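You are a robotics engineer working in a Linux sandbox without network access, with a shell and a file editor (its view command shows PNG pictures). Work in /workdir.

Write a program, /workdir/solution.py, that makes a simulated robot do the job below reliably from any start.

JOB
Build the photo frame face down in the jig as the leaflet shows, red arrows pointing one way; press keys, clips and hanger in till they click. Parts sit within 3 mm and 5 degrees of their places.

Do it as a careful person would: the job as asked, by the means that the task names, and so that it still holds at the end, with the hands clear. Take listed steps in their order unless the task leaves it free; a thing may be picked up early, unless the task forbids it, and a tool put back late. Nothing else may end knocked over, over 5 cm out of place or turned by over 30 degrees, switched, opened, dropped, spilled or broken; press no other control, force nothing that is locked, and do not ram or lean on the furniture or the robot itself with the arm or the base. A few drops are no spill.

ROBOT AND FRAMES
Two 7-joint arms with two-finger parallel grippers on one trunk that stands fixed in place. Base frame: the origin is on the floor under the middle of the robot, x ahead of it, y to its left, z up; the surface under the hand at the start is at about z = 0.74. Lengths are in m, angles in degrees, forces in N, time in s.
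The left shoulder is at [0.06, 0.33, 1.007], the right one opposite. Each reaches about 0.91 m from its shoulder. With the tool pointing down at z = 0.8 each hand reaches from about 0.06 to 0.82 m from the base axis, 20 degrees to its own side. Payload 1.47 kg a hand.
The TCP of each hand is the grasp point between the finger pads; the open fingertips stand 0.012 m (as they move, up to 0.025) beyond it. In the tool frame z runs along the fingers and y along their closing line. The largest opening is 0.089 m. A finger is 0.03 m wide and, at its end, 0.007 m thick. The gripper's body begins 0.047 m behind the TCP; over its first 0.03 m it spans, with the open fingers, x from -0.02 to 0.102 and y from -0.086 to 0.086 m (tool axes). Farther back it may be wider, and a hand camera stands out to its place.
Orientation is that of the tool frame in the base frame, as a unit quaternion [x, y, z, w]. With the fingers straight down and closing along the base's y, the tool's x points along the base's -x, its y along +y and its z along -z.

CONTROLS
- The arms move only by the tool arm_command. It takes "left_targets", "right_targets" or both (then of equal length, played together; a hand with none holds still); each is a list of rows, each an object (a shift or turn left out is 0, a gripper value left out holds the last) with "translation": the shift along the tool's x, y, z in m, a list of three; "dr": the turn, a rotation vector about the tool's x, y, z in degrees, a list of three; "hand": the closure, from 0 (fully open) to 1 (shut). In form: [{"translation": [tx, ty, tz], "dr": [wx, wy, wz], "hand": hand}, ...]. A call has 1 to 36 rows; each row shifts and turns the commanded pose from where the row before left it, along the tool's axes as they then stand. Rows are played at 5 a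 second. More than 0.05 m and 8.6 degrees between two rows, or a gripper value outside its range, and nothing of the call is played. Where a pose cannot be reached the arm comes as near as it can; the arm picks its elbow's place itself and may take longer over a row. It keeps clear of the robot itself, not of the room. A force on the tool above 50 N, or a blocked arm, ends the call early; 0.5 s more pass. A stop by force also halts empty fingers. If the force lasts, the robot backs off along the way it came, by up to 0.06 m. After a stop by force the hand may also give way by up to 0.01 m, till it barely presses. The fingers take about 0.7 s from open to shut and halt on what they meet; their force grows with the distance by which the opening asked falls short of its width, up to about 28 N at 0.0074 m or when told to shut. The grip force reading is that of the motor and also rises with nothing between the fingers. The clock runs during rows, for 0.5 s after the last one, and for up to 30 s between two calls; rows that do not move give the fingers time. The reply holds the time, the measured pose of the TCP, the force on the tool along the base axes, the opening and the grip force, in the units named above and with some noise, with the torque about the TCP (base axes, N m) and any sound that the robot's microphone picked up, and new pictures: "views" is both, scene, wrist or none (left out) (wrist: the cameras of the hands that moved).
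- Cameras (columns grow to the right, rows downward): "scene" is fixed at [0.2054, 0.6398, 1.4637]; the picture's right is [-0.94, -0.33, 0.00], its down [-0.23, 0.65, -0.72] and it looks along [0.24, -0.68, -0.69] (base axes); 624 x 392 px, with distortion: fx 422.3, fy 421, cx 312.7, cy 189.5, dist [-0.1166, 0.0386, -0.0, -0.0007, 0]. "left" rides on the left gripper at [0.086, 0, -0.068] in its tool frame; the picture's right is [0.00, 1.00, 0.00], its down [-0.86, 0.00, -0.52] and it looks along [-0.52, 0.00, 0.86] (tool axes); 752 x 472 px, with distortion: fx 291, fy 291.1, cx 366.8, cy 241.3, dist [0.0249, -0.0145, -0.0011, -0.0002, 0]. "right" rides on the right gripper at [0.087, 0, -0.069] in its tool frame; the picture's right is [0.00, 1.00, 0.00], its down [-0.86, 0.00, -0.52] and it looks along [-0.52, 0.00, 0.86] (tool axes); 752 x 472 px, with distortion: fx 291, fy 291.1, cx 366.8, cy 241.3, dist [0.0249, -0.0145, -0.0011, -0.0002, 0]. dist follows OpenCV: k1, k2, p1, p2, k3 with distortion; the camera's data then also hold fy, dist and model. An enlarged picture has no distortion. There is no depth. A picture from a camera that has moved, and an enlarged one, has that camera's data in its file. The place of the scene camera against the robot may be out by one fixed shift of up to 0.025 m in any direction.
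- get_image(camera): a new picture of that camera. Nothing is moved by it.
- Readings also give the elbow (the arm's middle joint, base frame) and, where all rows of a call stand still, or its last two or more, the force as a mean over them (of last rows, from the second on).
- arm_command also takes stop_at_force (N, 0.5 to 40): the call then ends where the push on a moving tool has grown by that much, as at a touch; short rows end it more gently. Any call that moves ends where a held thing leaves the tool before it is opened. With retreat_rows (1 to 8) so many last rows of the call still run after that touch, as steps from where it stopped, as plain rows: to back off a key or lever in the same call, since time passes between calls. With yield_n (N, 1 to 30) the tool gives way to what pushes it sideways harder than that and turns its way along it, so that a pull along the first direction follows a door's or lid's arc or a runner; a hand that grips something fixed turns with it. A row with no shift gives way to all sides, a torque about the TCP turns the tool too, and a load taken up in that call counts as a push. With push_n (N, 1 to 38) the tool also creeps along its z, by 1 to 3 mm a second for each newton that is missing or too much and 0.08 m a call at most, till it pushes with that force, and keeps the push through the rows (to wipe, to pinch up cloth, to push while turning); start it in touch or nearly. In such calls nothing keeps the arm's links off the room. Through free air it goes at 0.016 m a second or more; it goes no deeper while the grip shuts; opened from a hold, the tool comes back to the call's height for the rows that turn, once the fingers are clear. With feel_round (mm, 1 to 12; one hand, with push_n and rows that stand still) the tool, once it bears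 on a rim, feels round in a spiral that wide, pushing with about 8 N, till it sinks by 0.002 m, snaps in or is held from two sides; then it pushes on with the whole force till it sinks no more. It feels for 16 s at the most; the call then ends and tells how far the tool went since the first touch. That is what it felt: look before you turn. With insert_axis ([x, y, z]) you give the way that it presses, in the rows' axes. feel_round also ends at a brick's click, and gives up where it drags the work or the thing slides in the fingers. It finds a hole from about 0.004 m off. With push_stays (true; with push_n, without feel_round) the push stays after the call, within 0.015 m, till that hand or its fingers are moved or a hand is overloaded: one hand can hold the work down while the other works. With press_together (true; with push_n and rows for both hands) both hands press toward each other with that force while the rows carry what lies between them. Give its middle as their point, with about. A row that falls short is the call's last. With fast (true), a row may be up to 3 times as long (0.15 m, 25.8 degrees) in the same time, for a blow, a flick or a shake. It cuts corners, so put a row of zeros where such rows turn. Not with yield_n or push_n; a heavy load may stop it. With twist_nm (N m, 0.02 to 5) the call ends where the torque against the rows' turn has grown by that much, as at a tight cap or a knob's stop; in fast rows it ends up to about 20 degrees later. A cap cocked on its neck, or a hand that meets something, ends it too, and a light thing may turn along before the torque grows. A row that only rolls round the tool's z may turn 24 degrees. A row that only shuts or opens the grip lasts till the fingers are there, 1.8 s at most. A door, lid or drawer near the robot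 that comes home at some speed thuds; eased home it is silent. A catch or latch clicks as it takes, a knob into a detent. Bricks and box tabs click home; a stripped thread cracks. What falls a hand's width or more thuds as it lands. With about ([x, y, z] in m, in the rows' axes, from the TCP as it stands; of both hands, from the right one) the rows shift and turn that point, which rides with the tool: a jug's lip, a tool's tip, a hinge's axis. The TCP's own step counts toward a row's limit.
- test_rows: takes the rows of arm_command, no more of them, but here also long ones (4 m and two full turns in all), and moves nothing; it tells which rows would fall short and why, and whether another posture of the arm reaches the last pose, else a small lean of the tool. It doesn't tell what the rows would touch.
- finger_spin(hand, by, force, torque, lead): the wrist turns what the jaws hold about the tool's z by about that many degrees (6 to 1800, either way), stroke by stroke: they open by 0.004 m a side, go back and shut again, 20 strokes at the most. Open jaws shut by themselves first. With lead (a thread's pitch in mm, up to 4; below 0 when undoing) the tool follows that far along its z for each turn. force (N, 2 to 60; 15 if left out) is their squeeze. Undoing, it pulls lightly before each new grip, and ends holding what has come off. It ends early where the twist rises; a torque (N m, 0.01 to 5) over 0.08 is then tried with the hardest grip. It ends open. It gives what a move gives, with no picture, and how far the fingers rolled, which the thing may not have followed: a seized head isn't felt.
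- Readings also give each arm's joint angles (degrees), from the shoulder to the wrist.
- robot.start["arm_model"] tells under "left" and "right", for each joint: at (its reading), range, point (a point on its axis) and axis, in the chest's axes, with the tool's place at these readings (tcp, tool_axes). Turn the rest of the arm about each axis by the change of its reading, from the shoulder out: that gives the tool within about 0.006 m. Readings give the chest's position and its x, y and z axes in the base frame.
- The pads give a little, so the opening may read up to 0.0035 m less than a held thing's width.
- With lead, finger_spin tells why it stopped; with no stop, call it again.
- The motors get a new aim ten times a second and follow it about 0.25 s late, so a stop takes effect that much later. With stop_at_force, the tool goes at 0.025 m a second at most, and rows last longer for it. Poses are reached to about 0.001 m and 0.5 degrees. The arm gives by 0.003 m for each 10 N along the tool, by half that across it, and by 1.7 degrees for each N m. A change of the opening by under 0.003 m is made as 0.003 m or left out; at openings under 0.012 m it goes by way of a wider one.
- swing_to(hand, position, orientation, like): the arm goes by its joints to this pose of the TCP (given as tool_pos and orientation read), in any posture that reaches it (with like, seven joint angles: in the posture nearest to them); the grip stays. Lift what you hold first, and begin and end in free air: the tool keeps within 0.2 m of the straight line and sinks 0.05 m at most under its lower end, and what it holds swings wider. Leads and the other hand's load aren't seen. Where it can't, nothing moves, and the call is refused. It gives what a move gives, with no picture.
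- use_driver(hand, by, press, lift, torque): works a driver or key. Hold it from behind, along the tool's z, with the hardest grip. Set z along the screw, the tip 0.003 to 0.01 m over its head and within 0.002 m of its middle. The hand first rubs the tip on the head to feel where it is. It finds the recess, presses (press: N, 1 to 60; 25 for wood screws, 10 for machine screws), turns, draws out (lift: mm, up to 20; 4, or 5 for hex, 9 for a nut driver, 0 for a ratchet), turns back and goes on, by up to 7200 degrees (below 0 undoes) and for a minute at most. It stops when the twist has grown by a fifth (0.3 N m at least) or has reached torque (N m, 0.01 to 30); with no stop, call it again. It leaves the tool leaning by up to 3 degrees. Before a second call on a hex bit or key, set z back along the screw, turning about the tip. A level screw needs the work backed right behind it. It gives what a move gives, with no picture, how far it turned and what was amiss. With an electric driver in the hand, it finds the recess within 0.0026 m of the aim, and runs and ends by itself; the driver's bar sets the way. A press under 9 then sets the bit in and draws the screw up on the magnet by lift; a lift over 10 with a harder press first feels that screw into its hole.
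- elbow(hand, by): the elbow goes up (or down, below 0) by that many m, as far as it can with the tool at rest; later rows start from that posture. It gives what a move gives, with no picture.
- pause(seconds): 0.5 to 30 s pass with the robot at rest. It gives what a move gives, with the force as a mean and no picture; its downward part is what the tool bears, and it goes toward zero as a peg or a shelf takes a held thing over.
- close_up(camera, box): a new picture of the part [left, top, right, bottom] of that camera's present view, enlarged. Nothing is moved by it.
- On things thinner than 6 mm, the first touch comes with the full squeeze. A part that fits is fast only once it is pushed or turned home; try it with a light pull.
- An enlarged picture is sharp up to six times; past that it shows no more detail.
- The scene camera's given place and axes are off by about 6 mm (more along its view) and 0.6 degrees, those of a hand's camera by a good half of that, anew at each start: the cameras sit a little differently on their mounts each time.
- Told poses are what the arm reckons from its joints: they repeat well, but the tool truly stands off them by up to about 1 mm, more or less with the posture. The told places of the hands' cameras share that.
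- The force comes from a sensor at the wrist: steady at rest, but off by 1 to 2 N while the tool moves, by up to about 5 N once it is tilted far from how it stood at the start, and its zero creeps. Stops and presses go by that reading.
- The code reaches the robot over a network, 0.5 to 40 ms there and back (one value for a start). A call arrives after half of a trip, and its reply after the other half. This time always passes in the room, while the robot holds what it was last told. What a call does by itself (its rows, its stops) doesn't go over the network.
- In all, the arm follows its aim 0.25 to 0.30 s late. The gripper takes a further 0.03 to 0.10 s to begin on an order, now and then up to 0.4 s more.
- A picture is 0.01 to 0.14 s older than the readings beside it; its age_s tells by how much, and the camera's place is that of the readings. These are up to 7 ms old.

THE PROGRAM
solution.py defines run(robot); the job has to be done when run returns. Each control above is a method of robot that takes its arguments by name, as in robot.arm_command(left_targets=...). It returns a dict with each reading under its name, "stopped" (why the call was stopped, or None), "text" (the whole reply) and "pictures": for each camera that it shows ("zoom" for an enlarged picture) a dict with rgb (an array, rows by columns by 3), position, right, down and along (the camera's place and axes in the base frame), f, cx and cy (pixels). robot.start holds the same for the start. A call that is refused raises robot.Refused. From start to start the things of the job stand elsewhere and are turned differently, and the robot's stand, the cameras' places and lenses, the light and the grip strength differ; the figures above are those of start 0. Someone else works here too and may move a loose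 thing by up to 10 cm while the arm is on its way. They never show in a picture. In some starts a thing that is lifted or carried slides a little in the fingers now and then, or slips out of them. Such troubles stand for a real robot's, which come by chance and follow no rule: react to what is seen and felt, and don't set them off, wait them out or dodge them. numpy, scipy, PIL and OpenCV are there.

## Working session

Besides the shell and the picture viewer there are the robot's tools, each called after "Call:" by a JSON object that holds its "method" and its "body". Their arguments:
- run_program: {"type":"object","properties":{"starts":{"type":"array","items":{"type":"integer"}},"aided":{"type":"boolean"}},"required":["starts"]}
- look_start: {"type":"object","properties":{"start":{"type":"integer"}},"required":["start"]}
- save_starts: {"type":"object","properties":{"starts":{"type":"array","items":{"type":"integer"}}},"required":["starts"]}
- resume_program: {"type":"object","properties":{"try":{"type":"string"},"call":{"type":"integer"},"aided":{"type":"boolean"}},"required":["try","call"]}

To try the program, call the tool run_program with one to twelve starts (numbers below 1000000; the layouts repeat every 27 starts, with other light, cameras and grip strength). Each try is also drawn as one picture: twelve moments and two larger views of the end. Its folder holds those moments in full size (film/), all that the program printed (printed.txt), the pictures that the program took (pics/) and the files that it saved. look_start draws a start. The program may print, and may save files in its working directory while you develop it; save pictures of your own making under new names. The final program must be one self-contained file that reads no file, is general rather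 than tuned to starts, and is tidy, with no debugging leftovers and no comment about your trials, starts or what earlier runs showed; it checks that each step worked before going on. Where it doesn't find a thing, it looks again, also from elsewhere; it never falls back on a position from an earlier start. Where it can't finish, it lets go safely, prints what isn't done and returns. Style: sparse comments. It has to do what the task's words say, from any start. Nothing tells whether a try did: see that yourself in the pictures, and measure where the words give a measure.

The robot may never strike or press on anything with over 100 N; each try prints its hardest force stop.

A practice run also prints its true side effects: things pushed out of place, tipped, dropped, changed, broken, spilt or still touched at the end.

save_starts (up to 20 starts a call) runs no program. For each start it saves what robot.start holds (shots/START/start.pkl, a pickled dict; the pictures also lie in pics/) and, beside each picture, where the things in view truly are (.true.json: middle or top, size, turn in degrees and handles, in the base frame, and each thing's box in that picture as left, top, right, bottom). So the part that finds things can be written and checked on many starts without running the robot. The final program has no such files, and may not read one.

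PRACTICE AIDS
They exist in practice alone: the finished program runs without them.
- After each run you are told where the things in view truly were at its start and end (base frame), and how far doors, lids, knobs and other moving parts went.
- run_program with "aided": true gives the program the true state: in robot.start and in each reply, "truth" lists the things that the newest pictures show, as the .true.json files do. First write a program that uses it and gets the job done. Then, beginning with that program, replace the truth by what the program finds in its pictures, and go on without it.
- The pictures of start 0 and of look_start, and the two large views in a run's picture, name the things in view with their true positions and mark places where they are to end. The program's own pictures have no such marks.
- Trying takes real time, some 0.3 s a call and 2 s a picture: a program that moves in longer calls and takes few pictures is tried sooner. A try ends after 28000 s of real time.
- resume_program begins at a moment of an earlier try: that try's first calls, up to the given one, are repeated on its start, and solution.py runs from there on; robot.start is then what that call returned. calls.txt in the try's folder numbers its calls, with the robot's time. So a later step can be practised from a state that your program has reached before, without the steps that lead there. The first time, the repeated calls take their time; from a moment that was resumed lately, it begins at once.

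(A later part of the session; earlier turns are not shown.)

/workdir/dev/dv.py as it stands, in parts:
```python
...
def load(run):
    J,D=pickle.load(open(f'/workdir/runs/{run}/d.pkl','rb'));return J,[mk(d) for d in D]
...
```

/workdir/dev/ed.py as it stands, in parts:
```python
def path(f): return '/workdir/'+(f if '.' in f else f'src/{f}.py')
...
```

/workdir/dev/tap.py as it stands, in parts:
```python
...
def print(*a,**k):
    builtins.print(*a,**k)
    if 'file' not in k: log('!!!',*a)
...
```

```bash
cd /workdir && cat src/g_bench.py; cat dev/tap.py; cat dev/build.py; cat dev/p1.py; cat dev/e24.py
```

```text
# ---------------------------------------------------------------- the bench, and looking at it

TABLE_TOP = 0.74
FALL = np.arange(40, -7, -1) * MM


class Part:
    def __init__(self, kind, T):
        self.kind, self.T = kind, T
        self.tries, self.tumbled, self.inverted = 0, abs(T[2, 2]) < 0.99, False

    @property
    def centre(self):
        return apply(self.T, self.kind.middle)

    @property
    def poses(self):
        return [self.T @ twin for twin in self.kind.twins if twin[2, 2] > 0 or not self.inverted]

    def invert(self):
        """Take a key to lie upside down, which does not show."""
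        self.T, self.inverted = min(self.poses, key=lambda T: T[2, 2]), True

    def choose(self, options):
        """The best grasp of the options (grasp, pose), if any; its pose becomes the part's."""
        if options:
            grasp, self.T = max(options, key=lambda option: option[0].worth)
            return grasp


class Bench:
    """room holds what is known to stand on the bench; air holds the wider bounds that free moves keep out of."""

    def __init__(self, robot):
        self.room, self.air = Boxes(), Boxes()
        self.arms = left, right = [Arm(robot, name, self.room, self.air) for name in ("left", "right")]
        left.other, right.other = right, left
        self.air.put("bench", pose(None, EZ * TABLE_TOP), [block((150, 1500), (-1500, 1500), (-200, 60))])
        self.J, self.jig_by, self.located, self.active = None, {}, False, left
        self.loose, self.home, self.dismissed, self.surveys = [], {}, [], []
        self.last_seen = self.inverted_key = None

    def park(self, arm):
        T = pose(downward(-arm.side * 60), [0.3, arm.side * 0.5, TABLE_TOP + 0.28])
        if norm(arm.T[:3, 3] - T[:3, 3]) > 0.02:
            try:
                arm.travel(T)
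            except NoWay:
                # An arm that is folded up close to the trunk has to reach out first.
                arm.travel(shifted(arm.aim, EX * 0.12))
                arm.travel(T)

    def use(self, arm):
        """Clear the bench for this arm, and take the jig's place as this arm sees it."""
        self.park(arm.other)
        self.active, self.J = arm, self.jig_by.get(arm, self.J)
        if self.J is not None:
            self.room.put("ground", self.J, GROUND).put("fixtures", self.J, FIXTURES)
            for name, (kind, place) in self.home.items():
                self.room.put(name, self.J @ place, kind.boxes)

    def arms_for(self, P):
        return sorted(self.arms, key=lambda arm: norm(P - arm.shoulder) - 0.06 * (arm is self.active))

    def remember(self, kind, T):
        part = Part(kind, T)
        if kind is KEY and self.inverted_key is not None and not part.tumbled:
            if norm(part.centre - self.inverted_key) < 0.012:
                part.invert()
        self.loose.append(part)
        self.room.put(part, T, kind.boxes)
        return part

    def forget(self, part):
        self.loose.remove(part)
        self.room.drop(part)
        self.last_seen = part.centre
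        self.inverted_key = part.centre if part.inverted else None

    def known(self, kind):
        return [part for part in self.loose if part.kind is kind]

    def placed(self, kinds):
        return [name for name, (kind, _) in self.home.items() if kind in kinds]

    def plausible(self, kind, T):
        """Could a part lie at T without being in something already known?"""
        middle = apply(T, kind.middle)
        if kind in RAILS and self.room.only(*self.loose, *self.home).distance(middle[None])[0] < 0.002:
            return False
        sunk = self.room.distance(apply(T, kind.skin[::len(kind.skin) // 300])) < -0.0025
        known = [part.centre for part in self.loose] + [apply(self.J @ S, k.middle) for k, S in self.home.values()
                                                        if k is kind]
        return sunk.mean() < (0.15 if kind in SMALL else 0.05) and all(norm(middle - P) > 0.005 for P in known)

    # ---- the jig

    def spot_jig(self):
        """Roughly, the poses of the jig and of the leaflet's foot."""
        for arm, x, y in ((self.arms[0], 0.53, -0.02), (self.arms[1], 0.45, -0.2), (self.arms[0], 0.45, 0.2)):
            self.use(arm)
            arm.travel(arm.eye_pose(np.array([x, y, TABLE_TOP]), -EZ, 0.46, -arm.side * 10, 31), gap=OPEN)
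            arm.rest()
            view = arm.look()
            for T in flat_search(view, TABLE_TOP + 0.019, oblong(*JIG_PLATE), range(-90, 90, 3), warmth, 3, 0.004):
                for J in (T, T @ at(yaw=180)):
                    if shows_arrow(view, apply(J, EX * 0.119), 0.015):
                        return raised(J, -0.01), self.spot_leaflet(arm, view, raised(J, -0.01))
        raise Failed("the jig is not to be seen")

    def spot_leaflet(self, arm, view, J):
        """The pose of the leaflet's foot; where the view does not show it, the camera looks farther back."""
        foot = leaflet_foot(view, J)
        if foot is not None:
            return foot
        try:
            arm.travel(turned(arm.aim, turn(EY, -15), view.eye))
        except NoWay:
            return None
        arm.rest()
        return leaflet_foot(arm.look(), J)

    def fence(self, foot):
        """Set the bounds for free moves; without the leaflet's foot, all the room behind the board is barred."""
        half = 300 if foot is None else 230
        stand = (self.J @ at(175, 0, -7) if foot is None else foot) @ pose(turn(EY, 25))
        for boxes in (self.room, self.air):
            boxes.put("leaflet", stand, [block((-6, 150), (-half, half), (0, 315))])
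        self.air.put("bench", self.J, [block((-260, 900), (-1500, 1500), (-200, 30)), block(*JIG_PLATE, (0, 40)),
                                       block((430, 900), (-1500, 1500), (0, 1500)),
                                       block((190, 900), (540, 1500), (0, 300))])

    def calibrate(self, arm):
        for side in (60, 120, 0, 150):
            arm.travel(pose(downward(-arm.side * side), apply(self.J, [-0.03, 0, 0.075])), gap=OPEN)
            arm.rest(1)
            if arm.calibrate():
                return
        raise Failed(f"the {arm.name} camera does not see its fingers")

    def locate(self):
        """Find the jig with each hand's camera."""
        before = self.jig_by.get(self.arms[0])
        self.J, foot = self.spot_jig()
        self.jig_by.clear()
        self.fence(foot)
        for arm in self.arms[::-1]:
            self.use(arm)
            if arm.true_mount is arm.mount:
                self.calibrate(arm)
            arm.travel(arm.eye_pose(apply(self.J, EX * 0.05), sight_from(180, 12), 0.3, 0, 10), gap=OPEN)
            arm.rest()
            views = [arm.look()]
            if any(arm.vantage(self.J[:3, 3], sight_from(arm.side * azimuth, tilt), 0.3)
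                   for tilt in (35, 25) for azimuth in (130, 100, 70)):
                views.append(arm.look())
            for view in views:
                view.blockers.drop("fixtures")
            yaws = heading(self.J[:, 0]) + np.arange(-4, 5)
            T = flat_search(views[0], self.J[2, 3] + 0.01, oblong(*JIG_PLATE), yaws, warmth, 1, 0.002)[0]
            self.J, score = fit(JIG_EDGES, views, raised(T, -0.01), (3, 3, 3, 0.05, 0.05, 1), (3, 3, 2, 2, 2), within=1)
            if score < 0.6:
                raise Failed("the jig's corners are not to be seen")
            self.jig_by[arm] = self.J
            self.fence(foot)
            self.use(arm)
        self.located = True
        if before is not None:
            self.follow_board(self.J @ inv(before))

    def follow_board(self, motion):
        """What lies on the board has moved along with it."""
        for part in self.loose:
            if part.centre[2] > self.J[2, 3] and norm(apply(motion, part.centre) - part.centre) > 0.003:
                part.T = motion @ part.T
                self.room.put(part, part.T, part.kind.boxes)

    # ---- views

    def close_views(self, P, span, distance, count, arm=None, facing=EZ):
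        """Up to count views of the point P from well apart, all by one arm."""
        around = P + np.vstack([arc(span / 6, count=6, span=(0, 300)) @ np.eye(2, 3), [0, 0, 0]])
        for looker in [arm] if arm else self.arms_for(P):
            if arm is None:
                self.use(looker)
            toward = heading(looker.shoulder - P)
            sights = [-EZ] + [sight_from(toward + a, tilt) for tilt in (35, 15, 50)
                              for a in (45, -45, 0, 90, -90, 135, -135, 180)]
            blockers = looker.blockers()
            sights.sort(key=lambda s: blockers.hide(P - s * distance, around).sum() // 2 + 2 * (s @ facing > -0.4))
            views, used = [], []
            for sight in sights:
                apart = all(sight @ other < 0.89 for other in used)
                if len(views) < count and apart and looker.vantage(P, sight, distance):
                    used.append(sight)
                    views.append(looker.zoom(P, span))
            if len(views) > 1:
                return views
        return []

    def sweep(self, near, tilt):
        """Views that together show the whole bench, beginning round the point near."""
        x, y = np.meshgrid(np.arange(-215, 230, 20), np.arange(-500, 501, 20))
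        cells = apply(self.J, np.column_stack([x.ravel(), y.ravel(), np.full(x.size, 4)]) * MM)
        cells = cells[self.room.only("leaflet").distance(cells) > 0.01]
        P = near
        while len(cells):
            first = cells[norm(cells - near).argmin()]
            P = cells[norm(cells - first) < 0.2].mean(0) if P is None else P
            seen = norm(cells - first) < 0.03
            for arm in self.arms_for(P):
                self.use(arm)
                toward = heading(arm.shoulder - P) + 2 * tilt
                if any(arm.vantage(P, sight_from(toward, t), 0.34) for t in (abs(tilt), 15, 30)):
                    view = arm.zoom(P, 0.27)
                    margins = 14 * arc(1, count=4, span=(0, 270))
                    seen |= view.shows(view.project(cells)[:, None] + margins).all(1)
                    yield view
                    break
            cells, P = cells[~seen], None

    # ---- finding parts

    def landing(self, ray):
        """The point of the falling ray that is a small part's half height over the first top that it meets."""
        tops = self.room.without(*[part for part in self.loose if part.kind in (*SMALL, GLASS)])
        return ray[np.argmax(np.r_[tops.distance(ray[:-1] - EZ * 0.005) < 0, True])]

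    def small_leads(self, view):
        """Places in the view where a small part not yet known may lie: (score, point, shade)."""
        known = [part for part in self.loose if part.kind not in SHEETS] + self.placed(SMALL)
        taken = cv2.dilate(view.mask(self.room.only(*known, "leaflet").corners()), disc(5))
        bars, leads = view.mask([apply(self.J, P) for P in BARS]), []
        for shade in ("dark", "brass"):
            for score, uv in spots(view, self.J[2, 3], shade):
                P = self.landing(np.array([view.on_level(uv, self.J[2, 3] + z) for z in FALL]))
                x, y, _ = apply(inv(self.J), P) / MM
                in_slot = min(norm(apply(self.J @ T, EZ * 0.008) - P) for _, T in KEY_PLACES) < 0.011
                if -228 < x < 300 and abs(y) < 560 and not sample(taken, uv):
                    doubtful = in_slot or x < -221 or y > 475 or sample(bars, uv)
                    leads.append((score * (0.3 if doubtful else 1) * (1.4 if shade == "brass" else 1), P, shade))
        return leads

    def inspect_small(self, P, shade):
        """Look closely at a place; remembers and gives the part that lies there, if any."""
        views = self.close_views(P, 0.048 if shade == "dark" else 0.075, 0.18, 3)
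        if not views:
            return None
        sighting, best = Sighting(views, P, shade), (None, 0, None)
        for resting in (True, False):
            for kind in SMALL:
                if kind.shade == shade:
                    best = best_of([best, (*sighting.best(kind, resting), kind)])
            if not 0.2 < best[1] < 0.8:
                break
        T, score, kind = best
        if score < 0.68 or not self.plausible(kind, T):
            self.dismissed.append(P)
            return None
        return self.remember(kind, T)

    def follow_up(self, leads, least, enough=lambda: False):
        """Inspect the leads that score at least so much, the best first; gives the others."""
        def weight(lead):
            return lead[0] * 0.5 ** sum(norm(lead[1] - P) < 0.012 for P in self.dismissed)
        rest, visited = [], []
        for lead in sorted(leads, key=weight, reverse=True):
            _, P, shade = lead
            if self.room.only(*self.loose).distance(P[None])[0] > 0.005 and all(norm(P - Q) > 0.01 for Q in visited):
                if weight(lead) < least or enough():
                    rest.append(lead)
                else:
                    visited.append(P)
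                    self.inspect_small(P, shade)
        return rest

    def inspect_flat(self, P, kinds, guess=None, again=True):
        """Look closely for rails or a sheet round P; once more, from over it, at one that is half seen."""
        views = self.close_views(P, 0.24 if kinds is RAILS else 0.2, 0.3, 2)
        if not views:
            return
        found = [] if guess is None else [(score, kinds[0], T) for T, score in [fit_flat(kinds[0], views, guess)]]
        if not found or found[0][0] < 0.75:
            found = flat_poses(views, kinds, self.J[2, 3])
        for score, kind, T in found:
            middle = apply(T, kind.middle)
            others = self.room.only(*self.loose, *self.placed(kinds))
            if score < 0.6 or others.distance(middle[None])[0] < 0.002:
                continue
            if score < (0.88 if kind in RAILS else 0.75):
                if again and norm(middle - P) > 0.025:
                    self.inspect_flat(middle, kinds, again=False)
                return
            if kind in (PHOTO, BACK):
                mark = np.array([kind.arrow * MM, 0, kind.size[2]])
                T = next((S for S in (T, T @ at(yaw=180))
                          if any(shows_arrow(view, apply(S, mark), 0.006) for view in views)), None)
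            if T is not None and self.plausible(kind, T):
                self.remember(kind, T)
                again = False

    def inspect_fallen(self, P, kind, again=True):
        """Look closely round P for a rail that may lie anyhow; once more at one that is half seen."""
        views, best = self.close_views(P, 0.26, 0.3, 2), (pose(None, P), 0)
        leads = flat_poses(views[:1], (kind,), self.J[2, 3]) if views else []
        for (_, _, lead), overturned in itertools.product(leads, (False, True)):
            if best[1] < 0.92:
                x, y, _ = apply(inv(self.J), lead[:3, 3]) / MM
                floor = self.J[2, 3] - (0 if -150 < x < 120 and abs(y) < 400 else MAT_THICKNESS * MM)
                T, score = fit_fallen(kind, views, lead, floor, overturned)
                T = raised(T, np.clip(-self.room.distance(apply(T, kind.skin)).min(), 0, 0.002))
                best = best_of([best, (T, score * self.plausible(kind, T))])
        T, score = best
        if score > 0.88:
            self.remember(kind, T)
        elif again and score > 0.6 and norm((T[:3, 3] - P)[:2]) > 0.015:
            self.inspect_fallen(apply(T, kind.middle), kind, False)

    def gather(self, kind, count, near):
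        """Look, round the point near first, till count loose parts of the kind are known or all is seen."""
        def enough():
            return len(self.known(kind)) >= count
        for tilt in (0, 25, -25):
            if enough() or (tilt and self.known(kind)):
                return
            weak, visited = [], []
            for view in self.sweep(near, tilt):
                if kind in SMALL:
                    weak += self.follow_up(self.small_leads(view), 0.28)
                    self.surveys.append(view)
                else:
                    kinds = RAILS if kind in RAILS else (kind,)
                    for score, k, T in flat_poses([view], kinds, self.J[2, 3]):
                        P, before = apply(T, k.middle), len(self.loose)
                        unknown = self.room.without("ground", "fixtures").distance(P[None])[0] > 0.004
                        if score > 0.6 and unknown and all(norm(P - Q) > 0.04 for Q in visited) and not enough():
                            visited.append(P)
                            self.inspect_flat(P, kinds)
                            if kind in RAILS and len(self.loose) == before and (tilt or score > 0.75):
                                self.inspect_fallen(P, kind)
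                if enough():
                    return
            self.follow_up([lead for lead in weak if lead[2] == kind.shade], 0.08, enough)
import pickle,time,traceback,builtins
np.set_printoptions(precision=2,suppress=True,linewidth=200)
LOG=open('log.txt','w');DATA=[];TRUE={};FITS=[];B=[None];CAP=[3800];DEPTH=[0];T0=time.time()
def log(*a): print(' '*DEPTH[0]+' '.join(map(str,a)),file=LOG,flush=True)
def print(*a,**k):
    builtins.print(*a,**k)
    if 'file' not in k: log('!!!',*a)
NAMES={'key':'bow tie key','clip':'back clip','hanger':'toothed brass hanger','long rail':'long frame rail','short rail':'short frame rail','glass':'small glass pane','photo':'mounted photo','back':'photo back'}
class Tap:
    n=0;pics=0;t=0;push=None
    def __init__(s,r): s.r=r
    def __getattr__(s,k):
        f=getattr(s.r,k)
        if k in('start','Refused'): return f
        def g(**a):
            if Tap.t>CAP[0]: raise RuntimeError('practice time cap')
            o=f(**a);Tap.n+=1;Tap.t=o.get('time',Tap.t)
            if k in('get_image','close_up'): Tap.pics+=1;TRUE[Tap.pics-1]=o.get('truth')
            t=[l for l in o['text'].split('\n') if not any(l.startswith(k) for k in('left_','right_','chest','time','left joints','right joints','stops so far'))]
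            h='left' if 'left_targets' in a or a.get('hand')=='left' else 'right'
            if Tap.push is not None: Tap.push.append(o[h+'_wrist_force'])
            x={q:a[q] for q in('stop_at_force','push_n','feel_round') if q in a}
            if k=='swing_to' or (x or t) and k=='arm_command' or k=='pause' and any('heard' in l for l in t):
                log('#',Tap.n,h[0],k if k!='arm_command' else '',list(x.values()),np.array(o[h+'_tool_pos'])*1000,o[h+'_wrist_force'],o[h+'_finger_gap'],'|'.join(t).split('; the commanded')[0][:230])
            return o
        return g
_vo=Arm.view_of
def view_of(self,pic):
    v=_vo(self,pic);v.index=Tap.pics-1;v.arm=self.name;v.call=Tap.n
    DATA.append(dict(index=v.index,arm=self.name,call=Tap.n,C=v.C,tool=v.tool,reading=self.T,told=camera_pose(pic),gap=self.gap,other=(self.other.T,self.other.gap),room={str(k):b for k,b in self.room.named.items()},pic={k:pic.get(k) for k in('f','fy','cx','cy','dist') if pic.get(k) is not None}))
    return v
Arm.view_of=view_of
def rel(P): return (apply(inv(B[0].J),P)*1000).round() if B[0] and B[0].J is not None else P
def terr(kind,T):
    l=[t for t in TRUE.get(Tap.pics-1) or [] if t['name']==NAMES[kind.name]]
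    if not l: return ''
    t=min(l,key=lambda t:norm(apply(T,kind.middle)-t['centre']))
    return f"err {((apply(T,kind.middle)-t['centre'])*1000).round(1)} tilt {np.degrees(np.arccos(np.clip(T[2,2],-1,1))):.0f}/{t['tilt']} yaw {heading(T[:,0]):.0f}/{t['yaw']}"
def show(x):
    if isinstance(x,(Arm,Kind)): return x.name
    if isinstance(x,Part): return f"<{x.kind.name} {rel(x.centre)} up {x.T[2,:3]} {terr(x.kind,x.T)}>"
    if isinstance(x,Grasp): return f"<G {x.arm.name} w{x.width*1000:.1f} {x.worth:.2f} z{x.G[:3,2]} in{inv(x.G)[:3,3]*1000}>"
    if isinstance(x,Pinch): return f"<pinch {x.inward} {x.pitch} {x.flip} {x.edge*1000}>"
    if isinstance(x,View): return f"v{x.index}"
    if isinstance(x,np.ndarray): return str(rel(x)) if x.shape==(3,) else f"T{(x[:3,3]*1000).round()}" if x.shape==(4,4) else ''
    if isinstance(x,dict): return str(len(x))
    if isinstance(x,(list,tuple)): return '['+' '.join(map(show,x))+']'
    return f'{x:.4g}' if isinstance(x,float) else str(x)
def trace(cls,*names):
    for name in names:
        def w(self,*a,_f=getattr(cls,name),_n=name,**k):
            log(f'> {_n} #{Tap.n}',*map(show,a));DEPTH[0]+=1;t=time.process_time()
            try: r=_f(self,*a,**k)
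            finally: DEPTH[0]-=1
            if r is not None or time.process_time()-t>3: log(f'< {_n}',show(r),f'{time.process_time()-t:.1f}s')
            return r
        setattr(cls,name,w)
_refit=refit
def refit(model,views,T,sigma,P,frame=None,*a,**k):
    S,sc=_refit(model,views,T,sigma,P,frame,*a,**k);kind=next((k for k in RAILS+SHEETS+SMALL if k.model is model or getattr(model,"pieces",0) is k.solid.pieces or isinstance(model,Solid) and np.array_equal(model.points,k.solid.points)),None);F=np.eye(3) if frame is None else frame[:3,:3]
    FITS.append((kind.name if kind else model.segments,[v.index for v in views],[{str(k):b for k,b in v.blockers.named.items()} for v in views],T,S,sc))
    if len(FITS)<2 or FITS[-2][1]!=FITS[-1][1] or sc>.6: log(f'fit{len(FITS)-1}',kind.name if kind else 'marks',show(views),f'{sc:.2f}',(apply(S@inv(T),P)-P)@F*1000,np.degrees(logm(S@inv(T)))@F,terr(kind,S) if kind else '')
    return S,sc
trace(Builder,*[n for n in 'locate inspect_small inspect_flat inspect_fallen gather pick hand_over set_down direct_grasp handover_grasps put_rail put_small press_key draw_key plan_pinch take_sheet put_sheet lay_down seat_sheet sweep_rail misplaced'.split() if hasattr(Builder,n)])
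trace(Arm,'calibrate')
_wg=Arm.wiggle
def wiggle(self,*a):
    p=self.T[:3,3];_wg(self,*a);log('wiggle',(self.T[:3,3]-p)*1000,self.force)
Arm.wiggle=wiggle
_ph=Arm.push_home
def push_home(self,*a):
    Tap.push=[];p=self.T[:3,3];r=_ph(self,*a);l=max(Tap.push,key=lambda f:f[2],default=None);Tap.push=None;log('push',r,l,(self.T[:3,3]-p)*1000,self.force);return r
Arm.push_home=push_home
_shut=Builder.shut_on
def shut_on(self,arm,*a):
    try: _shut(self,arm,*a)
    finally: log('shut',arm.gap,arm.force)
Builder.shut_on=shut_on
_peck=Builder.peck
def peck(self,arm,T,entry):
    self.PT=T;self.PL=[]
    try: r=_peck(self,arm,T,entry)
    finally: log('pecks',arm.held.name,arm.name,len(self.PL),*self.PL)
    return r
Builder.peck=peck
_dab=Builder.dab
def dab(self,arm,*a):
    r=_dab(self,arm,*a);self.PL.append(((arm.T-self.PT)[:3,3]*1000).round(1));return r
Builder.dab=dab
_fh=Builder.feel_heights
def feel_heights(self,*a,**k):
    r=_fh(self,*a,**k);log('heights',self.active.name,r*1000,'lean %.0f'%np.degrees(np.arccos(min(1,-self.active.T[2,2]))));return r
Builder.feel_heights=feel_heights
_init=Builder.__init__
def init(self,r): _init(self,r);B[0]=self
Builder.__init__=init
def dump(extra=None): pickle.dump((extra,DATA,TRUE),open('d.pkl','wb'));pickle.dump(FITS,open('f.pkl','wb'))
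_run=run
def run(robot):
    for n in('left','right'):
        if n not in robot.start['pictures']: robot.start['pictures'][n]=Tap(robot).get_image(camera=n)['pictures'][n]
    try: _run(Tap(robot))
    except Exception: log(traceback.format_exc());builtins.print(traceback.format_exc()[-500:])
    finally: dump(B[0].J);print(f'calls {Tap.n} pics {Tap.pics} t {Tap.t:.0f} cpu {time.process_time():.0f} real {time.time()-T0:.0f}')
import sys,glob
s='\n\n'.join(open(f).read() for f in sorted(glob.glob('/workdir/src/*.py')))
for e in sys.argv[1:]: s+='\n\n'+open(f'/workdir/dev/{e}.py').read()
compile(s,'solution.py','exec')
open('/workdir/solution.py','w').write(s)
open('/workdir/dev/lib.py','w').write('\n\n'.join(open(f).read() for f in sorted(glob.glob('/workdir/src/*.py'))))
from dv import *
import time,sys
from multiprocessing import Pool
cv2.setNumThreads(1)
K={'bow tie key':KEY,'back clip':CLIP,'toothed brass hanger':HANGER}
def do(r):
    out=[]
    for P,I in itertools.groupby(r.tagged('part'),lambda i:tuple(r.D[i]['P'])):
        I=list(I);t=r.D[I[0]]['truth'];k=K[t['name']];V=[r.view(i) for i in I];t0=time.time()
        P=np.array(P)+np.random.RandomState(I[0]).randn(3)*[.002,.002,.003]
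        s=Sighting(V,P,k.shade);T,sc=s.best(k,True);s0=sc
        if sc<.8: T,sc=max((T,sc),s.best(k,False),key=lambda f:f[1])
        dt=time.time()-t0
        o=s.best({KEY:CLIP,CLIP:KEY}[k],True)[1] if k is not HANGER else 0
        e=(apply(T,k.middle)-t['centre'])*1000;tilt=np.degrees(np.arccos(T[2,2]))
        if k is KEY: tilt=min(tilt,180-tilt)
        out.append((r.name[-2:],I[0],k.name,round(s0,2),round(sc,2),round(o,2),e,round(tilt),t['tilt'],round(dt,1),T,[draw(v,k.model,T,gamma=.7) for v in V] if sc<.85 else None))
    return out
if __name__=='__main__':
    O=sum(Pool(2).map(do,runs('015*')),[]);pickle.dump([o[:11] for o in O],open('/tmp/p1.pkl','wb'))
    for k in('key','clip','hanger'):
        o=[x for x in O if x[2]==k];print(k,len(o),np.percentile([x[4] for x in o],[10,50,90]),'other',max(x[5] for x in o),'err',np.median([x[6] for x in o],0),np.median([abs(x[6]) for x in o],0),'t',np.median([x[9] for x in o]),max(x[9] for x in o))
    B=sorted([x for x in O if x[4]<.78 or norm(x[6])>2.5 or abs(x[7]-x[8])>4],key=lambda x:x[4])
    for x in B: print(*x[:10])
    grid([im for x in B if x[11] for im in (x[11]*3)[:3]][:36],6,scale=.4)
def _run(robot):
    CAP[0]=robot.start['time']+1200
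    b=Builder(robot)
    for it in STEPS[:5]: b.home.update(it)
    b.home.update(list(STEPS[5].items())[:3])
    b.arms[1].set_gap(OPEN,4)
    b.locate();b.stocked=True
    b.last_seen=apply(b.J,[-.081,-.295,.004])
    b.build();b.stand_clear();print(list(b.home))
```

```bash
cd /workdir && python3 - <<'EOF'
import json,glob,os,re
import numpy as np
d='runs/063_start370'
calls=[l.split() for l in open(d+'/calls.txt')]
print(len(calls))
for f in sorted(glob.glob(d+'/pics/*.json'), key=lambda s:int(os.path.basename(s).split('_')[0])):
    j=json.load(open(f))
    n=int(os.path.basename(f).split('_')[0])
    if n==19: print(j)
    break_=0
pics=sorted(glob.glob(d+'/pics/*.json'), key=lambda s:int(os.path.basename(s).split('_')[0]))
print(len(pics), pics[-3:])
EOF
```

```text
1409
{'position': [0.6579, 0.0884, 0.8931], 'right': [0.8687, -0.4953, -0.0019], 'down': [-0.4235, -0.7449, 0.5154], 'along': [-0.2567, -0.447, -0.8569], 'f': 1209.4, 'cx': -125.8, 'cy': -123.3, 'age_s': 0.03}
203 ['runs/063_start370/pics/1470_zoom.json', 'runs/063_start370/pics/1490_zoom.json', 'runs/063_start370/pics/1493_zoom.json']
```

```bash
cd /workdir && python3 - <<'EOF'
import json,glob,os,re
import numpy as np
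d='runs/063_start370'
calls=[l.split() for l in open(d+'/calls.txt')]
pc=[c for c in calls if c[3] in('close_up','get_image')]
pics=sorted([f for f in glob.glob(d+'/pics/*.json') if not os.path.basename(f).startswith('000')], key=lambda s:int(os.path.basename(s).split('_')[0]))
print(len(pc),len(pics), set(c[3] for c in calls), calls[-1])
for c,f in zip(pc,pics):
    j=json.load(open(f)); p=np.array(j['position']);
    a=np.array(j['along'])+np.array(j['right'])*(376-j['cx'])/j['f']+np.array(j['down'])*(236-j['cy'])/j['f']
    h=p+a*(0.755-p[2])/a[2]
    if int(c[0])>430: print(c[0],c[1],os.path.basename(f)[:-5],(p*1000).round().astype(int),(h[:2]*1000).round().astype(int),int(j['f']))
EOF
```

```text
200 200 {'close_up', 'arm_command', 'pause', 'get_image', 'swing_to'} ['1409', '2528.3', 's', 'arm_command']
440 745.5 497_zoom [ 555 -144  901] [680 262] 1740
443 748.0 500_zoom [ 605 -144  891] [602 308] 1738
458 771.5 516_zoom [575 -26 912] [553 -51] 951
461 774.1 519_zoom [610  10 901] [547 -58] 1142
462 774.5 520_zoom [610  10 901] [528 -75] 1753
494 832.5 553_zoom [554 106 870] [565 -66] 330
497 835.0 556_zoom [554 148 844] [560  -6] 477
506 849.4 566_zoom [ 591 -157  914] [548 -32] 1261
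509 851.9 569_zoom [ 627 -122  904] [541 -38] 1238
538 908.6 599_zoom [509 190 942] [508 190] 1578
541 912.5 602_zoom [413 146 907] [508 197] 1738
545 924.0 606_zoom [458 292 906] [510 198] 1575
548 935.1 610_zoom [529 169 914] [506 190] 1753
551 937.6 613_zoom [562 132 904] [505 191] 1753
567 965.8 629_zoom [ 611 -123  893] [ 624 -854] 1513
570 968.2 632_zoom [ 610 -123  843] [ 613 -292] 1738
585 991.0 648_zoom [533 -70 913] [555 -45] 962
588 993.5 651_zoom [ 498 -105  903] [561 -39] 1154
589 993.8 652_zoom [ 498 -105  903] [580 -19] 1738
615 1044.0 679_zoom [538 463 920] [534 462] 1756
618 1046.5 682_zoom [512 421 910] [534 461] 1740
631 1066.4 695_zoom [561  80 924] [549  80] 980
634 1068.9 698_zoom [596  46 914] [540  88] 1091
635 1069.3 699_zoom [596  46 914] [529 100] 1739
707 1187.3 773_zoom [ 614 -233  901] [ 689 -147] 296
710 1189.8 776_zoom [ 615 -283  891] [ 684 -188] 296
725 1215.2 792_zoom [ 584  213 1085] [653  -4] 506
728 1218.5 795_zoom [ 564    8 1131] [655  41] 508
766 1298.2 834_zoom [ 450 -234  876] [ 565 -148] 296
769 1300.7 837_zoom [ 450 -284  865] [ 559 -186] 297
785 1335.2 853_zoom [ 650   11 1126] [647  10] 504
788 1338.5 856_zoom [ 604 -167 1070] [656  44] 505
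831 1434.9 901_zoom [ 496 -388  875] [ 608 -303] 296
834 1437.4 904_zoom [ 496 -439  866] [ 609 -340] 298
849 1463.2 919_zoom [ 659   12 1146] [657  16] 505
852 1466.5 922_zoom [ 602  192 1090] [670 -25] 507
889 1540.2 960_zoom [ 537 -208 1094] [ 536 -211] 533
892 1543.4 963_zoom [ 511 -319  933] [ 510 -320] 1590
895 1546.7 966_zoom [ 436 -248  900] [ 508 -319] 1737
898 1550.6 969_zoom [ 584 -246  900] [ 513 -319] 1753
901 1555.3 972_zoom [ 677 -291  932] [ 676 -292] 1567
904 1563.9 975_zoom [ 603 -371  900] [ 670 -295] 1737
908 1574.6 979_zoom [ 596 -222  900] [ 671 -290] 1738
911 1596.9 983_zoom [ 601 -174  933] [ 600 -174] 1579
915 1607.7 987_zoom [ 549 -266  899] [ 598 -178] 1738
918 1612.8 990_zoom [ 693 -230  899] [ 603 -180] 1738
921 1634.4 993_zoom [ 731 -179  931] [ 730 -179] 1567
924 1637.7 996_zoom [ 674 -267  899] [ 727 -180] 1738
927 1641.6 999_zoom [ 819 -234  898] [ 733 -179] 1738
930 1664.1 1002_zoom [ 607 -240  932] [ 606 -240] 1573
933 1668.0 1005_zoom [ 544 -324  899] [ 603 -242] 1738
936 1671.7 1008_zoom [ 689 -301  899] [ 606 -242] 1738
939 1693.7 1012_zoom [ 558  -15 1092] [557 -14] 534
942 1698.1 1015_zoom [ 572 -421 1092] [ 573 -420] 533
945 1701.3 1018_zoom [ 582 -380  932] [ 582 -380] 1567
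948 1705.2 1021_zoom [ 500 -444  899] [ 578 -380] 1737
952 1716.9 1025_zoom [ 514 -298  898] [ 578 -376] 1578
956 1732.1 1029_zoom [ 494 -405  932] [ 495 -406] 1003
959 1734.8 1032_zoom [ 410 -463  899] [ 493 -406] 1116
963 1747.5 1036_zoom [ 437 -317  898] [ 494 -401] 1125
966 1755.0 1039_zoom [ 784  -82 1091] [778 -80] 532
969 1758.6 1042_zoom [ 771 -272  931] [ 769 -270] 1568
972 1764.0 1045_zoom [ 701 -354  898] [ 766 -273] 1602
975 1772.6 1048_zoom [ 688 -204  897] [ 763 -268] 1545
978 1779.3 1051_zoom [ 786 -106  932] [ 783 -106] 1578
981 1784.7 1055_zoom [ 735 -202  899] [ 782 -112] 1578
984 1791.7 1058_zoom [691 -56 900] [ 780 -105] 1738
987 1805.5 1061_zoom [ 782 -109  925] [ 789 -105] 1465
990 1808.0 1064_zoom [817 -74 914] [ 790 -104] 1672
1004 1826.2 1078_zoom [ 790 -105  933] [ 789 -105] 1578
1007 1831.4 1081_zoom [ 739 -199  899] [ 787 -109] 1590
1010 1838.4 1084_zoom [696 -53 900] [ 785 -102] 1738
1013 1856.4 1087_zoom [ 796 -102  936] [ 800 -100] 1753
1016 1858.9 1090_zoom [841 -90 926] [ 801 -101] 1738
1036 1897.4 1111_zoom [511 185 948] [511 188] 1611
1039 1901.3 1114_zoom [416 140 913] [513 196] 1752
1044 1912.4 1119_zoom [462 290 910] [515 195] 1590
1049 1933.0 1124_zoom [ 672 -303  896] [ 767 -273] 1562
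1052 1935.4 1127_zoom [ 706 -339  886] [ 767 -274] 1599
1069 1967.2 1144_zoom [643 123 951] [576 -91] 1247
1072 1969.7 1147_zoom [693 123 941] [ 518 -102] 1491
1090 1995.6 1166_zoom [646 -71 918] [640 -40] 935
1093 1998.1 1169_zoom [ 646 -122  908] [640 -27] 1127
1094 1998.4 1170_zoom [ 646 -122  908] [638  20] 1432
1109 2021.8 1185_zoom [521 177 910] [511 191] 1249
1112 2024.3 1188_zoom [526 127 900] [511 193] 1554
1126 2050.2 1202_zoom [569 -97 948] [636 138] 1283
1129 2052.8 1205_zoom [519 -97 938] [695 153] 1543
1144 2080.9 1220_zoom [646 108 914] [647  77] 959
1147 2083.4 1224_zoom [646 159 904] [648  68] 1145
1148 2083.7 1225_zoom [646 158 904] [648  30] 1527
1163 2113.5 1240_zoom [ 544 -274  899] [ 518 -322] 1415
1166 2116.0 1243_zoom [ 569 -232  890] [ 518 -321] 1740
1180 2132.0 1257_zoom [ 517 -322  934] [ 517 -323] 1590
1183 2135.9 1260_zoom [ 440 -250  900] [ 514 -320] 1738
1187 2146.7 1264_zoom [ 514 -429  901] [ 513 -326] 1590
1190 2158.3 1267_zoom [ 509 -336  930] [ 516 -325] 1649
1193 2160.8 1270_zoom [ 484 -379  920] [ 515 -326] 1738
1208 2178.8 1285_zoom [ 514 -326  933] [ 516 -325] 1567
1211 2181.5 1288_zoom [ 443 -400  900] [ 515 -326] 1737
1215 2193.9 1293_zoom [ 439 -253  900] [ 514 -323] 1578
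1219 2206.0 1297_zoom [ 576 -324  910] [ 523 -328] 1612
1222 2208.5 1300_zoom [ 625 -317  900] [ 524 -328] 1738
1238 2239.2 1316_zoom [563 130 974] [ 618 -105] 1169
1241 2241.7 1319_zoom [513 128 964] [ 689 -119] 1431
1264 2282.0 1347_zoom [635  18 894] [753  22] 1126
1265 2282.3 1348_zoom [635  18 894] [793  25] 1387
1284 2321.6 1368_zoom [ 599 -378  912] [ 583 -374] 1324
1287 2324.0 1371_zoom [ 641 -406  901] [ 584 -375] 1624
1302 2354.5 1386_zoom [567 132 947] [616 -81] 1162
1305 2356.9 1389_zoom [518 131 937] [671 -92] 1442
1316 2378.7 1400_zoom [592  17 918] [555  12] 963
1319 2381.2 1403_zoom [642  16 908] [542  11] 1145
1320 2381.5 1404_zoom [642  16 908] [517   9] 1388
1341 2422.5 1425_zoom [ 521 -384  907] [ 498 -399] 976
1344 2425.0 1428_zoom [ 565 -360  897] [ 499 -399] 1156
1361 2457.9 1446_zoom [564 120 947] [621 -42] 876
1364 2460.4 1449_zoom [514 120 938] [665 -49] 1057
1381 2491.6 1466_zoom [695 -18 912] [690  23] 946
1384 2494.2 1469_zoom [695 -68 902] [690  36] 1117
1385 2494.3 1470_zoom [695 -68 902] [689  69] 924
1405 2520.8 1490_zoom [ 640   15 1086] [641  18] 607
1408 2524.1 1493_zoom [ 472  -32 1027] [657  25] 608
```

```bash
cd /workdir && python3 - <<'EOF'
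d='runs/063_start370'
calls=[l.split() for l in open(d+'/calls.txt')]
t=[float(c[1]) for c in calls]
for a,b in ((990,1004),(1016,1033),(1052,1066),(1166,1180),(1193,1208),(1222,1236),(1287,1300)):
    print(' '.join(f"{calls[i][0]}:{calls[i][3][:3]}{t[i]-t[i-1]:.1f}" for i in range(a-1,b)))
EOF
cat dev/mont.py; ls runs | tail -22; tail -30 runs/059*/solution.py
```

```text
990:clo0.1 991:arm1.6 992:arm0.7 993:arm0.8 994:arm0.8 995:arm2.9 996:arm0.8 997:arm1.6 998:arm1.7 999:arm1.4 1000:arm1.8 1001:arm1.5 1002:arm1.6 1003:pau1.0 1004:clo0.0
1016:clo0.0 1017:arm1.6 1018:arm0.8 1019:arm3.6 1020:arm0.8 1021:arm0.8 1022:arm1.9 1023:arm3.6 1024:arm1.6 1025:arm4.0 1026:arm1.2 1027:arm4.5 1028:arm1.5 1029:arm1.0 1030:arm1.4 1031:arm1.7 1032:swi3.4 1033:arm1.2
1052:clo0.0 1053:arm1.8 1054:arm0.8 1055:arm0.8 1056:arm0.7 1057:arm0.8 1058:arm3.0 1059:arm0.7 1060:arm0.8 1061:arm1.6 1062:arm3.6 1063:arm1.5 1064:arm8.2 1065:arm1.3 1066:pau1.1
1166:clo0.0 1167:arm1.8 1168:arm0.8 1169:arm0.8 1170:arm0.7 1171:arm3.0 1172:arm0.8 1173:arm0.7 1174:arm1.0 1175:arm1.4 1176:arm0.9 1177:arm1.4 1178:arm1.6 1179:pau1.1 1180:clo0.0
1193:clo0.0 1194:arm1.9 1195:arm0.7 1196:arm0.8 1197:arm0.8 1198:arm0.8 1199:arm2.9 1200:arm0.8 1201:arm0.8 1202:arm1.7 1203:arm2.0 1204:arm1.0 1205:arm1.3 1206:arm1.5 1207:pau1.0 1208:clo0.0
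1222:clo0.0 1223:arm1.8 1224:arm0.8 1225:arm0.7 1226:arm0.8 1227:arm3.0 1228:arm0.8 1229:arm0.7 1230:arm1.6 1231:arm3.6 1232:arm1.5 1233:arm4.3 1234:pau1.0 1235:arm7.9 1236:arm1.1
1287:clo0.0 1288:arm1.7 1289:arm0.7 1290:arm0.8 1291:arm0.7 1292:arm0.8 1293:arm3.0 1294:arm1.5 1295:arm3.6 1296:arm1.6 1297:arm5.0 1298:pau1.0 1299:arm8.0 1300:arm1.0
import sys
from PIL import Image, ImageDraw
def mont(files,out,cols=2,rot=False,scale=1.0):
    ims=[Image.open(f).convert('RGB') for f in files]
    if rot: ims=[i.rotate(180) for i in ims]
    ims=[i.resize((int(i.width*scale),int(i.height*scale)),Image.LANCZOS) for i in ims]
    w=max(i.width for i in ims);h=max(i.height for i in ims)
    rows=(len(ims)+cols-1)//cols
    M=Image.new('RGB',(w*cols,h*rows))
    for k,i in enumerate(ims):
        ImageDraw.Draw(i).text((3,3),'/'.join(files[k].split('/')[-3::2]),fill=(255,255,0))
        M.paste(i,((k%cols)*w,(k//cols)*h))
    M.save(out)
if __name__=='__main__':
    import argparse
    a=argparse.ArgumentParser();a.add_argument('f',nargs='+');a.add_argument('-o',default='/tmp/m.png');a.add_argument('-c',type=int,default=2);a.add_argument('-r',action='store_true');a.add_argument('-s',type=float,default=1.0)
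    a=a.parse_args();mont(a.f,a.o,a.c,a.r,a.s)
061_start350
061_start351
061_start352
061_start353
062_start289
062_start302
062_start316
062_start331
062_start343
062_start344
063_start354
063_start355
063_start356
063_start357
063_start358
063_start359
063_start360
063_start361
063_start362
063_start363
063_start364
063_start370
def run(robot):
    print(robot.start["text"])
```

```bash
cd /workdir && P=runs/063_start370/pics; python3 dev/mont.py -o /tmp/m.png -c 3 -s 0.65 $P/1061_zoom.png $P/1064_zoom.png $P/1078_zoom.png $P/1240_zoom.png $P/1243_zoom.png $P/1257_zoom.png $P/1267_zoom.png $P/1270_zoom.png $P/1285_zoom.png $P/1297_zoom.png $P/1300_zoom.png $P/1090_zoom.png; cat src/d_parts.py
```

```text
# ---------------------------------------------------------------- the kit (sizes in mm)

def at(x=0, y=0, z=0, yaw=0):
    return pose(turn(EZ, yaw), np.array([x, y, z]) * MM)


def arc(radius, centre=(0, 0), span=(0, 330), count=12):
    a = np.radians(np.linspace(*span, count))
    return np.column_stack([np.cos(a), np.sin(a)]) * radius + centre


def level(outline, z):
    return ring(np.column_stack([outline, np.full(len(outline), z)]) * MM)


def oblong(x, y):
    return np.array([[x[0], y[0]], [x[1], y[0]], [x[1], y[1]], [x[0], y[1]]], float)


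def rounded(x, y, z, radius):
    spans = np.array([x, y, z], float)
    return np.vstack([block(*(spans + np.outer(1 - keep, [radius, -radius]))) for keep in np.eye(3)])


def pin(radius, length, x=0):
    return np.vstack([prism(arc(radius, (x, 0)), 1 - length, 0), prism(arc(radius / 2, (x, 0)), -length, -1)])


def quarters(P):
    return [P * [i, j, 1] for i in (1, -1) for j in (1, -1)]


def surface(P, step):
    points = []
    for a, b, c in P[ConvexHull(P).simplices]:
        n = int(np.ceil(max(norm(b - a), norm(c - a), norm(c - b)) / step))
        u, v = np.array([(i, j) for i in range(n + 1) for j in range(n + 1 - i)]).T[:, :, None] / n
        points.append(a + u * (b - a) + v * (c - a))
    points = np.vstack(points)
    return np.vstack([P, points[np.unique(np.round(points / step), axis=0, return_index=True)[1]]])


class Grip:
    """A way to close on the points P along an axis; patch is what the pads can bear on."""

    def __init__(self, axis, P, worth=0.0):
        self.axis, self.width, self.worth = axis, np.ptp(P @ axis), worth
        self.patch = P - np.outer(P @ axis - (P @ axis).min() - self.width / 2, axis)
        self.centre = self.patch.mean(0)


def faces(axis, x, y, z, worth=0.0):
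    """The grip on those two faces of a block that lie across the axis."""
    grip = Grip(axis, block(x, y, z), worth)
    grip.patch = skin(grip.patch.round(7), max(0.001, np.ptp(grip.patch) / 60))
    return grip


class Kind:
    """A kind of part; twins are the turns that leave it looking the same; passing, the grips to give and take it."""

    def __init__(self, name, pieces, grips=(), twins=(), shade=None, edges=None, boxes=None):
        self.name, self.grips, self.shade = name, grips, shade
        self.passing = grips, grips[:1]
        self.solid = Solid(pieces, shade)
        self.model = self.solid if edges is None else Wire(np.vstack(edges), shade)
        self.rim = None if edges is None else edges[0][:, 0, :2] / MM
        self.boxes = boxes or pieces
        self.twins = [np.eye(4)] + [pose(turn(axis, 180)) for axis in twins]
        self.middle = (self.solid.points.min(0) + self.solid.points.max(0)) / 2
        self.size = np.ptp(self.solid.points, axis=0)
        self.skin = np.vstack([surface(P, 0.003 if edges else 0.001) for P in self.solid.pieces])


def rail_kind(name, half):
    def mitred(*profile):
        return np.array([(s * (half - 18 + y), y, z) for y, z in profile for s in (1, -1)]) * MM

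    def grips(*x):
        return [faces(EY, x, (-12, 18), (12.5, 20)), faces(EZ, x, (-6, 18), (0, 20)),
                faces(EY, x, (-18, 18), (7, 12), -0.3)]
    along, across = np.array([[1, 1], [-1, 1]]) / np.sqrt(2)
    notch = np.array([-3.33 * along, -5.3 * along + 8.2 * across, 5.3 * along + 8.2 * across, 3.33 * along])
    end = np.vstack([(half - 30, -12), notch + (half - 15, 3), (half, 18)])
    pieces = [mitred((-12, 3), (-7, 0), (16.8, 0), (18, 1.2), (18, 20), (-12, 20)),
              mitred((-18, 6.5), (-12, 3), (-12, 12), (-18, 12))]
    strips = [((-12, -6), (4, 20)), ((-18, -12), (7, 12))] + [((y, y + 8), (0, 20)) for y in (-6, 2, 10)]
    kind = Kind(name, pieces, grips(31 - half, half - 31),
                edges=[level(np.vstack([end, end[::-1] * [-1, 1]]), 20), level(arc(1.9, (0, -3)), 20)],
                boxes=[mitred(*oblong(y, z)) for y, z in strips])
    ends = grips(-48, -20) + grips(20, 48)
    kind.passing = ends, ends[::3]
    return kind


def sheet_kind(name, thickness, arrow=None, holes=(), shade=None):
    edges = [oblong((-76, 76), (-51, 51))] + [arc(1.85, hole) for hole in holes]
    if arrow is not None:
        edges.append([(arrow + 8, 0), (arrow - 8, 8), (arrow - 8, -8)])
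    kind = Kind(name, [block((-76, 76), (-51, 51), (0, thickness))], twins=[EZ] if arrow is None else [],
                shade=shade, edges=[level(e, thickness) for e in edges])
    kind.arrow = arrow
    return kind


def landmarks(segments):
    """Holes count threefold, as no other edge can be taken for theirs."""
    holes = segments[norm(segments[:, 0] - segments[:, 1]) < 0.0012]
    return Wire(np.vstack([segments, holes, holes]))


LONG_RAIL, SHORT_RAIL = rail_kind("long rail", 107), rail_kind("short rail", 82)
GLASS, PHOTO = sheet_kind("glass", 2, shade="clear"), sheet_kind("photo", 2, 55)
BACK = sheet_kind("back", 3.5, 23, [(50.5, 18), (50.5, -18)])
KEY = Kind("key", [prism([(0, 2.85), (0, -2.85), (x, 4.83), (x, -4.83)], -5.85, 5.85) for x in (7.9, -7.9)],
           [faces(EX, (-7.9, 7.9), (-4.83, 4.83), (-5.85, 5.85), 0.1),
            faces(EY, (-7.9, 7.9), (-4.83, 4.83), (-5.85, 5.85), -0.1)], [EX, EY, EZ], "dark")
KEY.grips[1].patch = KEY.grips[1].patch[np.abs(KEY.grips[1].patch[:, 0]) > 0.0075]
CLIP = Kind("clip", [prism(np.vstack([arc(np.array([5.35, 4.6]), (0, -1.4), (180, 360), 9),
                                      arc(np.array([4.15, 3.6]), (0, 16.6), (0, 180), 9)]), 0, 2),
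                     rounded((-2.47, 2.47), (-4.9, 8.95), (1.5, 9.9), 0.5), pin(1.7, 7)],
            [faces(EX, (-2.47, 2.47), (-4.5, 8.5), (2.5, 9.5), 0.1), faces(EY, (-2, 2), (-4.9, 8.95), (2.5, 9.5)),
             faces(EY, (-0.3, 0.3), (-1.7, 1.7), (-6, -0.5), 0.1), faces(EX, (-1.7, 1.7), (-0.3, 0.3), (-6, -0.5)),
             faces(EY, (-1.5, 1.5), (-6, 20.2), (0, 2)), faces(EX, (-5.3, 5.3), (-2, 2), (0, 2), -0.3)], shade="dark")
HANGER = Kind("hanger", [block((-23, 23), (-4.5, 4.5), (0, 0.8)), rounded((-12, 12), (-4, 4), (0.3, 6.9), 0.6),
                         pin(1.6, 3, 18), pin(1.6, 3, -18)],
              [faces(EY, (-11.5, 11.5), (-4, 4), (1.2, 6.4), 0.2), faces(EX, (-12, 12), (-3.5, 3.5), (1.2, 6.4)),
               faces(EX, (-23, 23), (-4.5, 4.5), (0, 0.8)), faces(EY, (-23, 23), (-4.5, 4.5), (0, 0.8))], [EZ], "brass")
RAILS, SHEETS, SMALL = (LONG_RAIL, SHORT_RAIL), (GLASS, PHOTO, BACK), (KEY, CLIP, HANGER)

# Places in the jig's frame (on the mat under its middle, x along its arrow), in the leaflet's order.
RAIL_PLACES = [(LONG_RAIL, at(0, -64, 10, 180)), (LONG_RAIL, at(0, 64, 10, 0)),
               (SHORT_RAIL, at(89, 0, 10, -90)), (SHORT_RAIL, at(-89, 0, 10, 90))]
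KEY_PLACES = [(KEY, at(92 * i, 67 * j, 24, -45 * i * j)) for i in (1, -1) for j in (-1, 1)]
SHEET_PLACES = [(GLASS, at(z=22)), (PHOTO, at(z=24)), (BACK, at(z=26))]
CLIP_PLACES = [(CLIP, T @ at(0, -3, 20, 180)) for _, T in RAIL_PLACES]
HANGER_PLACES = [(HANGER, at(50.5, 0, 29.5, 90))]
FRAME_EDGES = landmarks(np.vstack([apply(T, kind.model.segments) for kind, T in RAIL_PLACES]))
BACK_MARKS = landmarks(apply(SHEET_PLACES[2][1], BACK.model.segments[4:]))

JIG_BLOCKS = (quarters(block((107.35, 117.4), (50.3, 92.4), (10, 22)))
              + quarters(block((75.3, 107.4), (82.35, 92.4), (10, 22))))
JIG_EDGES = Wire(np.vstack(quarters(np.array([
    [[110.4, 50.3, 22], [110.4, 82, 22]], [[117.4, 50.3, 22], [117.4, 92.4, 22]],
    [[107.35, 50.3, 19], [107.35, 82, 19]], [[110.4, 50.3, 22], [117.4, 50.3, 22]],
    [[75.3, 85.4, 22], [107, 85.4, 22]], [[75.3, 92.4, 22], [117.4, 92.4, 22]],
    [[75.3, 82.35, 19], [107, 82.35, 19]], [[75.3, 85.4, 22], [75.3, 92.4, 22]]]) * MM)))
MAT, MAT_THICKNESS = ((-180, 150), (-430, 430)), 8.5
JIG_PLATE = (-132, 132), (-97, 97)
HOLDERS = [((-164, -116), (-319, -135.5)), ((-152, -128), (-410, -350))]
RESTS = {GLASS: at(85, -215, 25, 90), PHOTO: at(-45, -215, 25, 90), BACK: at(25, -370, 25, 0)}
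GROUND = [block((-700, 900), (-1500, 1500), (-200, -MAT_THICKNESS)), block(*MAT, (-50, 0))]
BARS = [apply(T, block((25 * s, 34.5 * s), (-21.5, 21.5), (-27, 0))) for T in RESTS.values() for s in (1, -1)]
STOPS = quarters(block((132, 143), (70, 108), (-20, 10))) + quarters(block((105, 143), (97, 108), (-20, 10)))
FIXTURES = [block(*plate, (-20, 10)) for plate in [JIG_PLATE] + HOLDERS] + JIG_BLOCKS + STOPS + BARS
STORES = {kind: np.array([x, y, 5]) * MM for kind, (x, y) in {
    LONG_RAIL: (0, 270), SHORT_RAIL: (0, 270), KEY: (-100, 250), GLASS: (85, -215), PHOTO: (-45, -215),
    BACK: (25, -370), CLIP: (-110, -230), HANGER: (-110, -350)}.items()}
```

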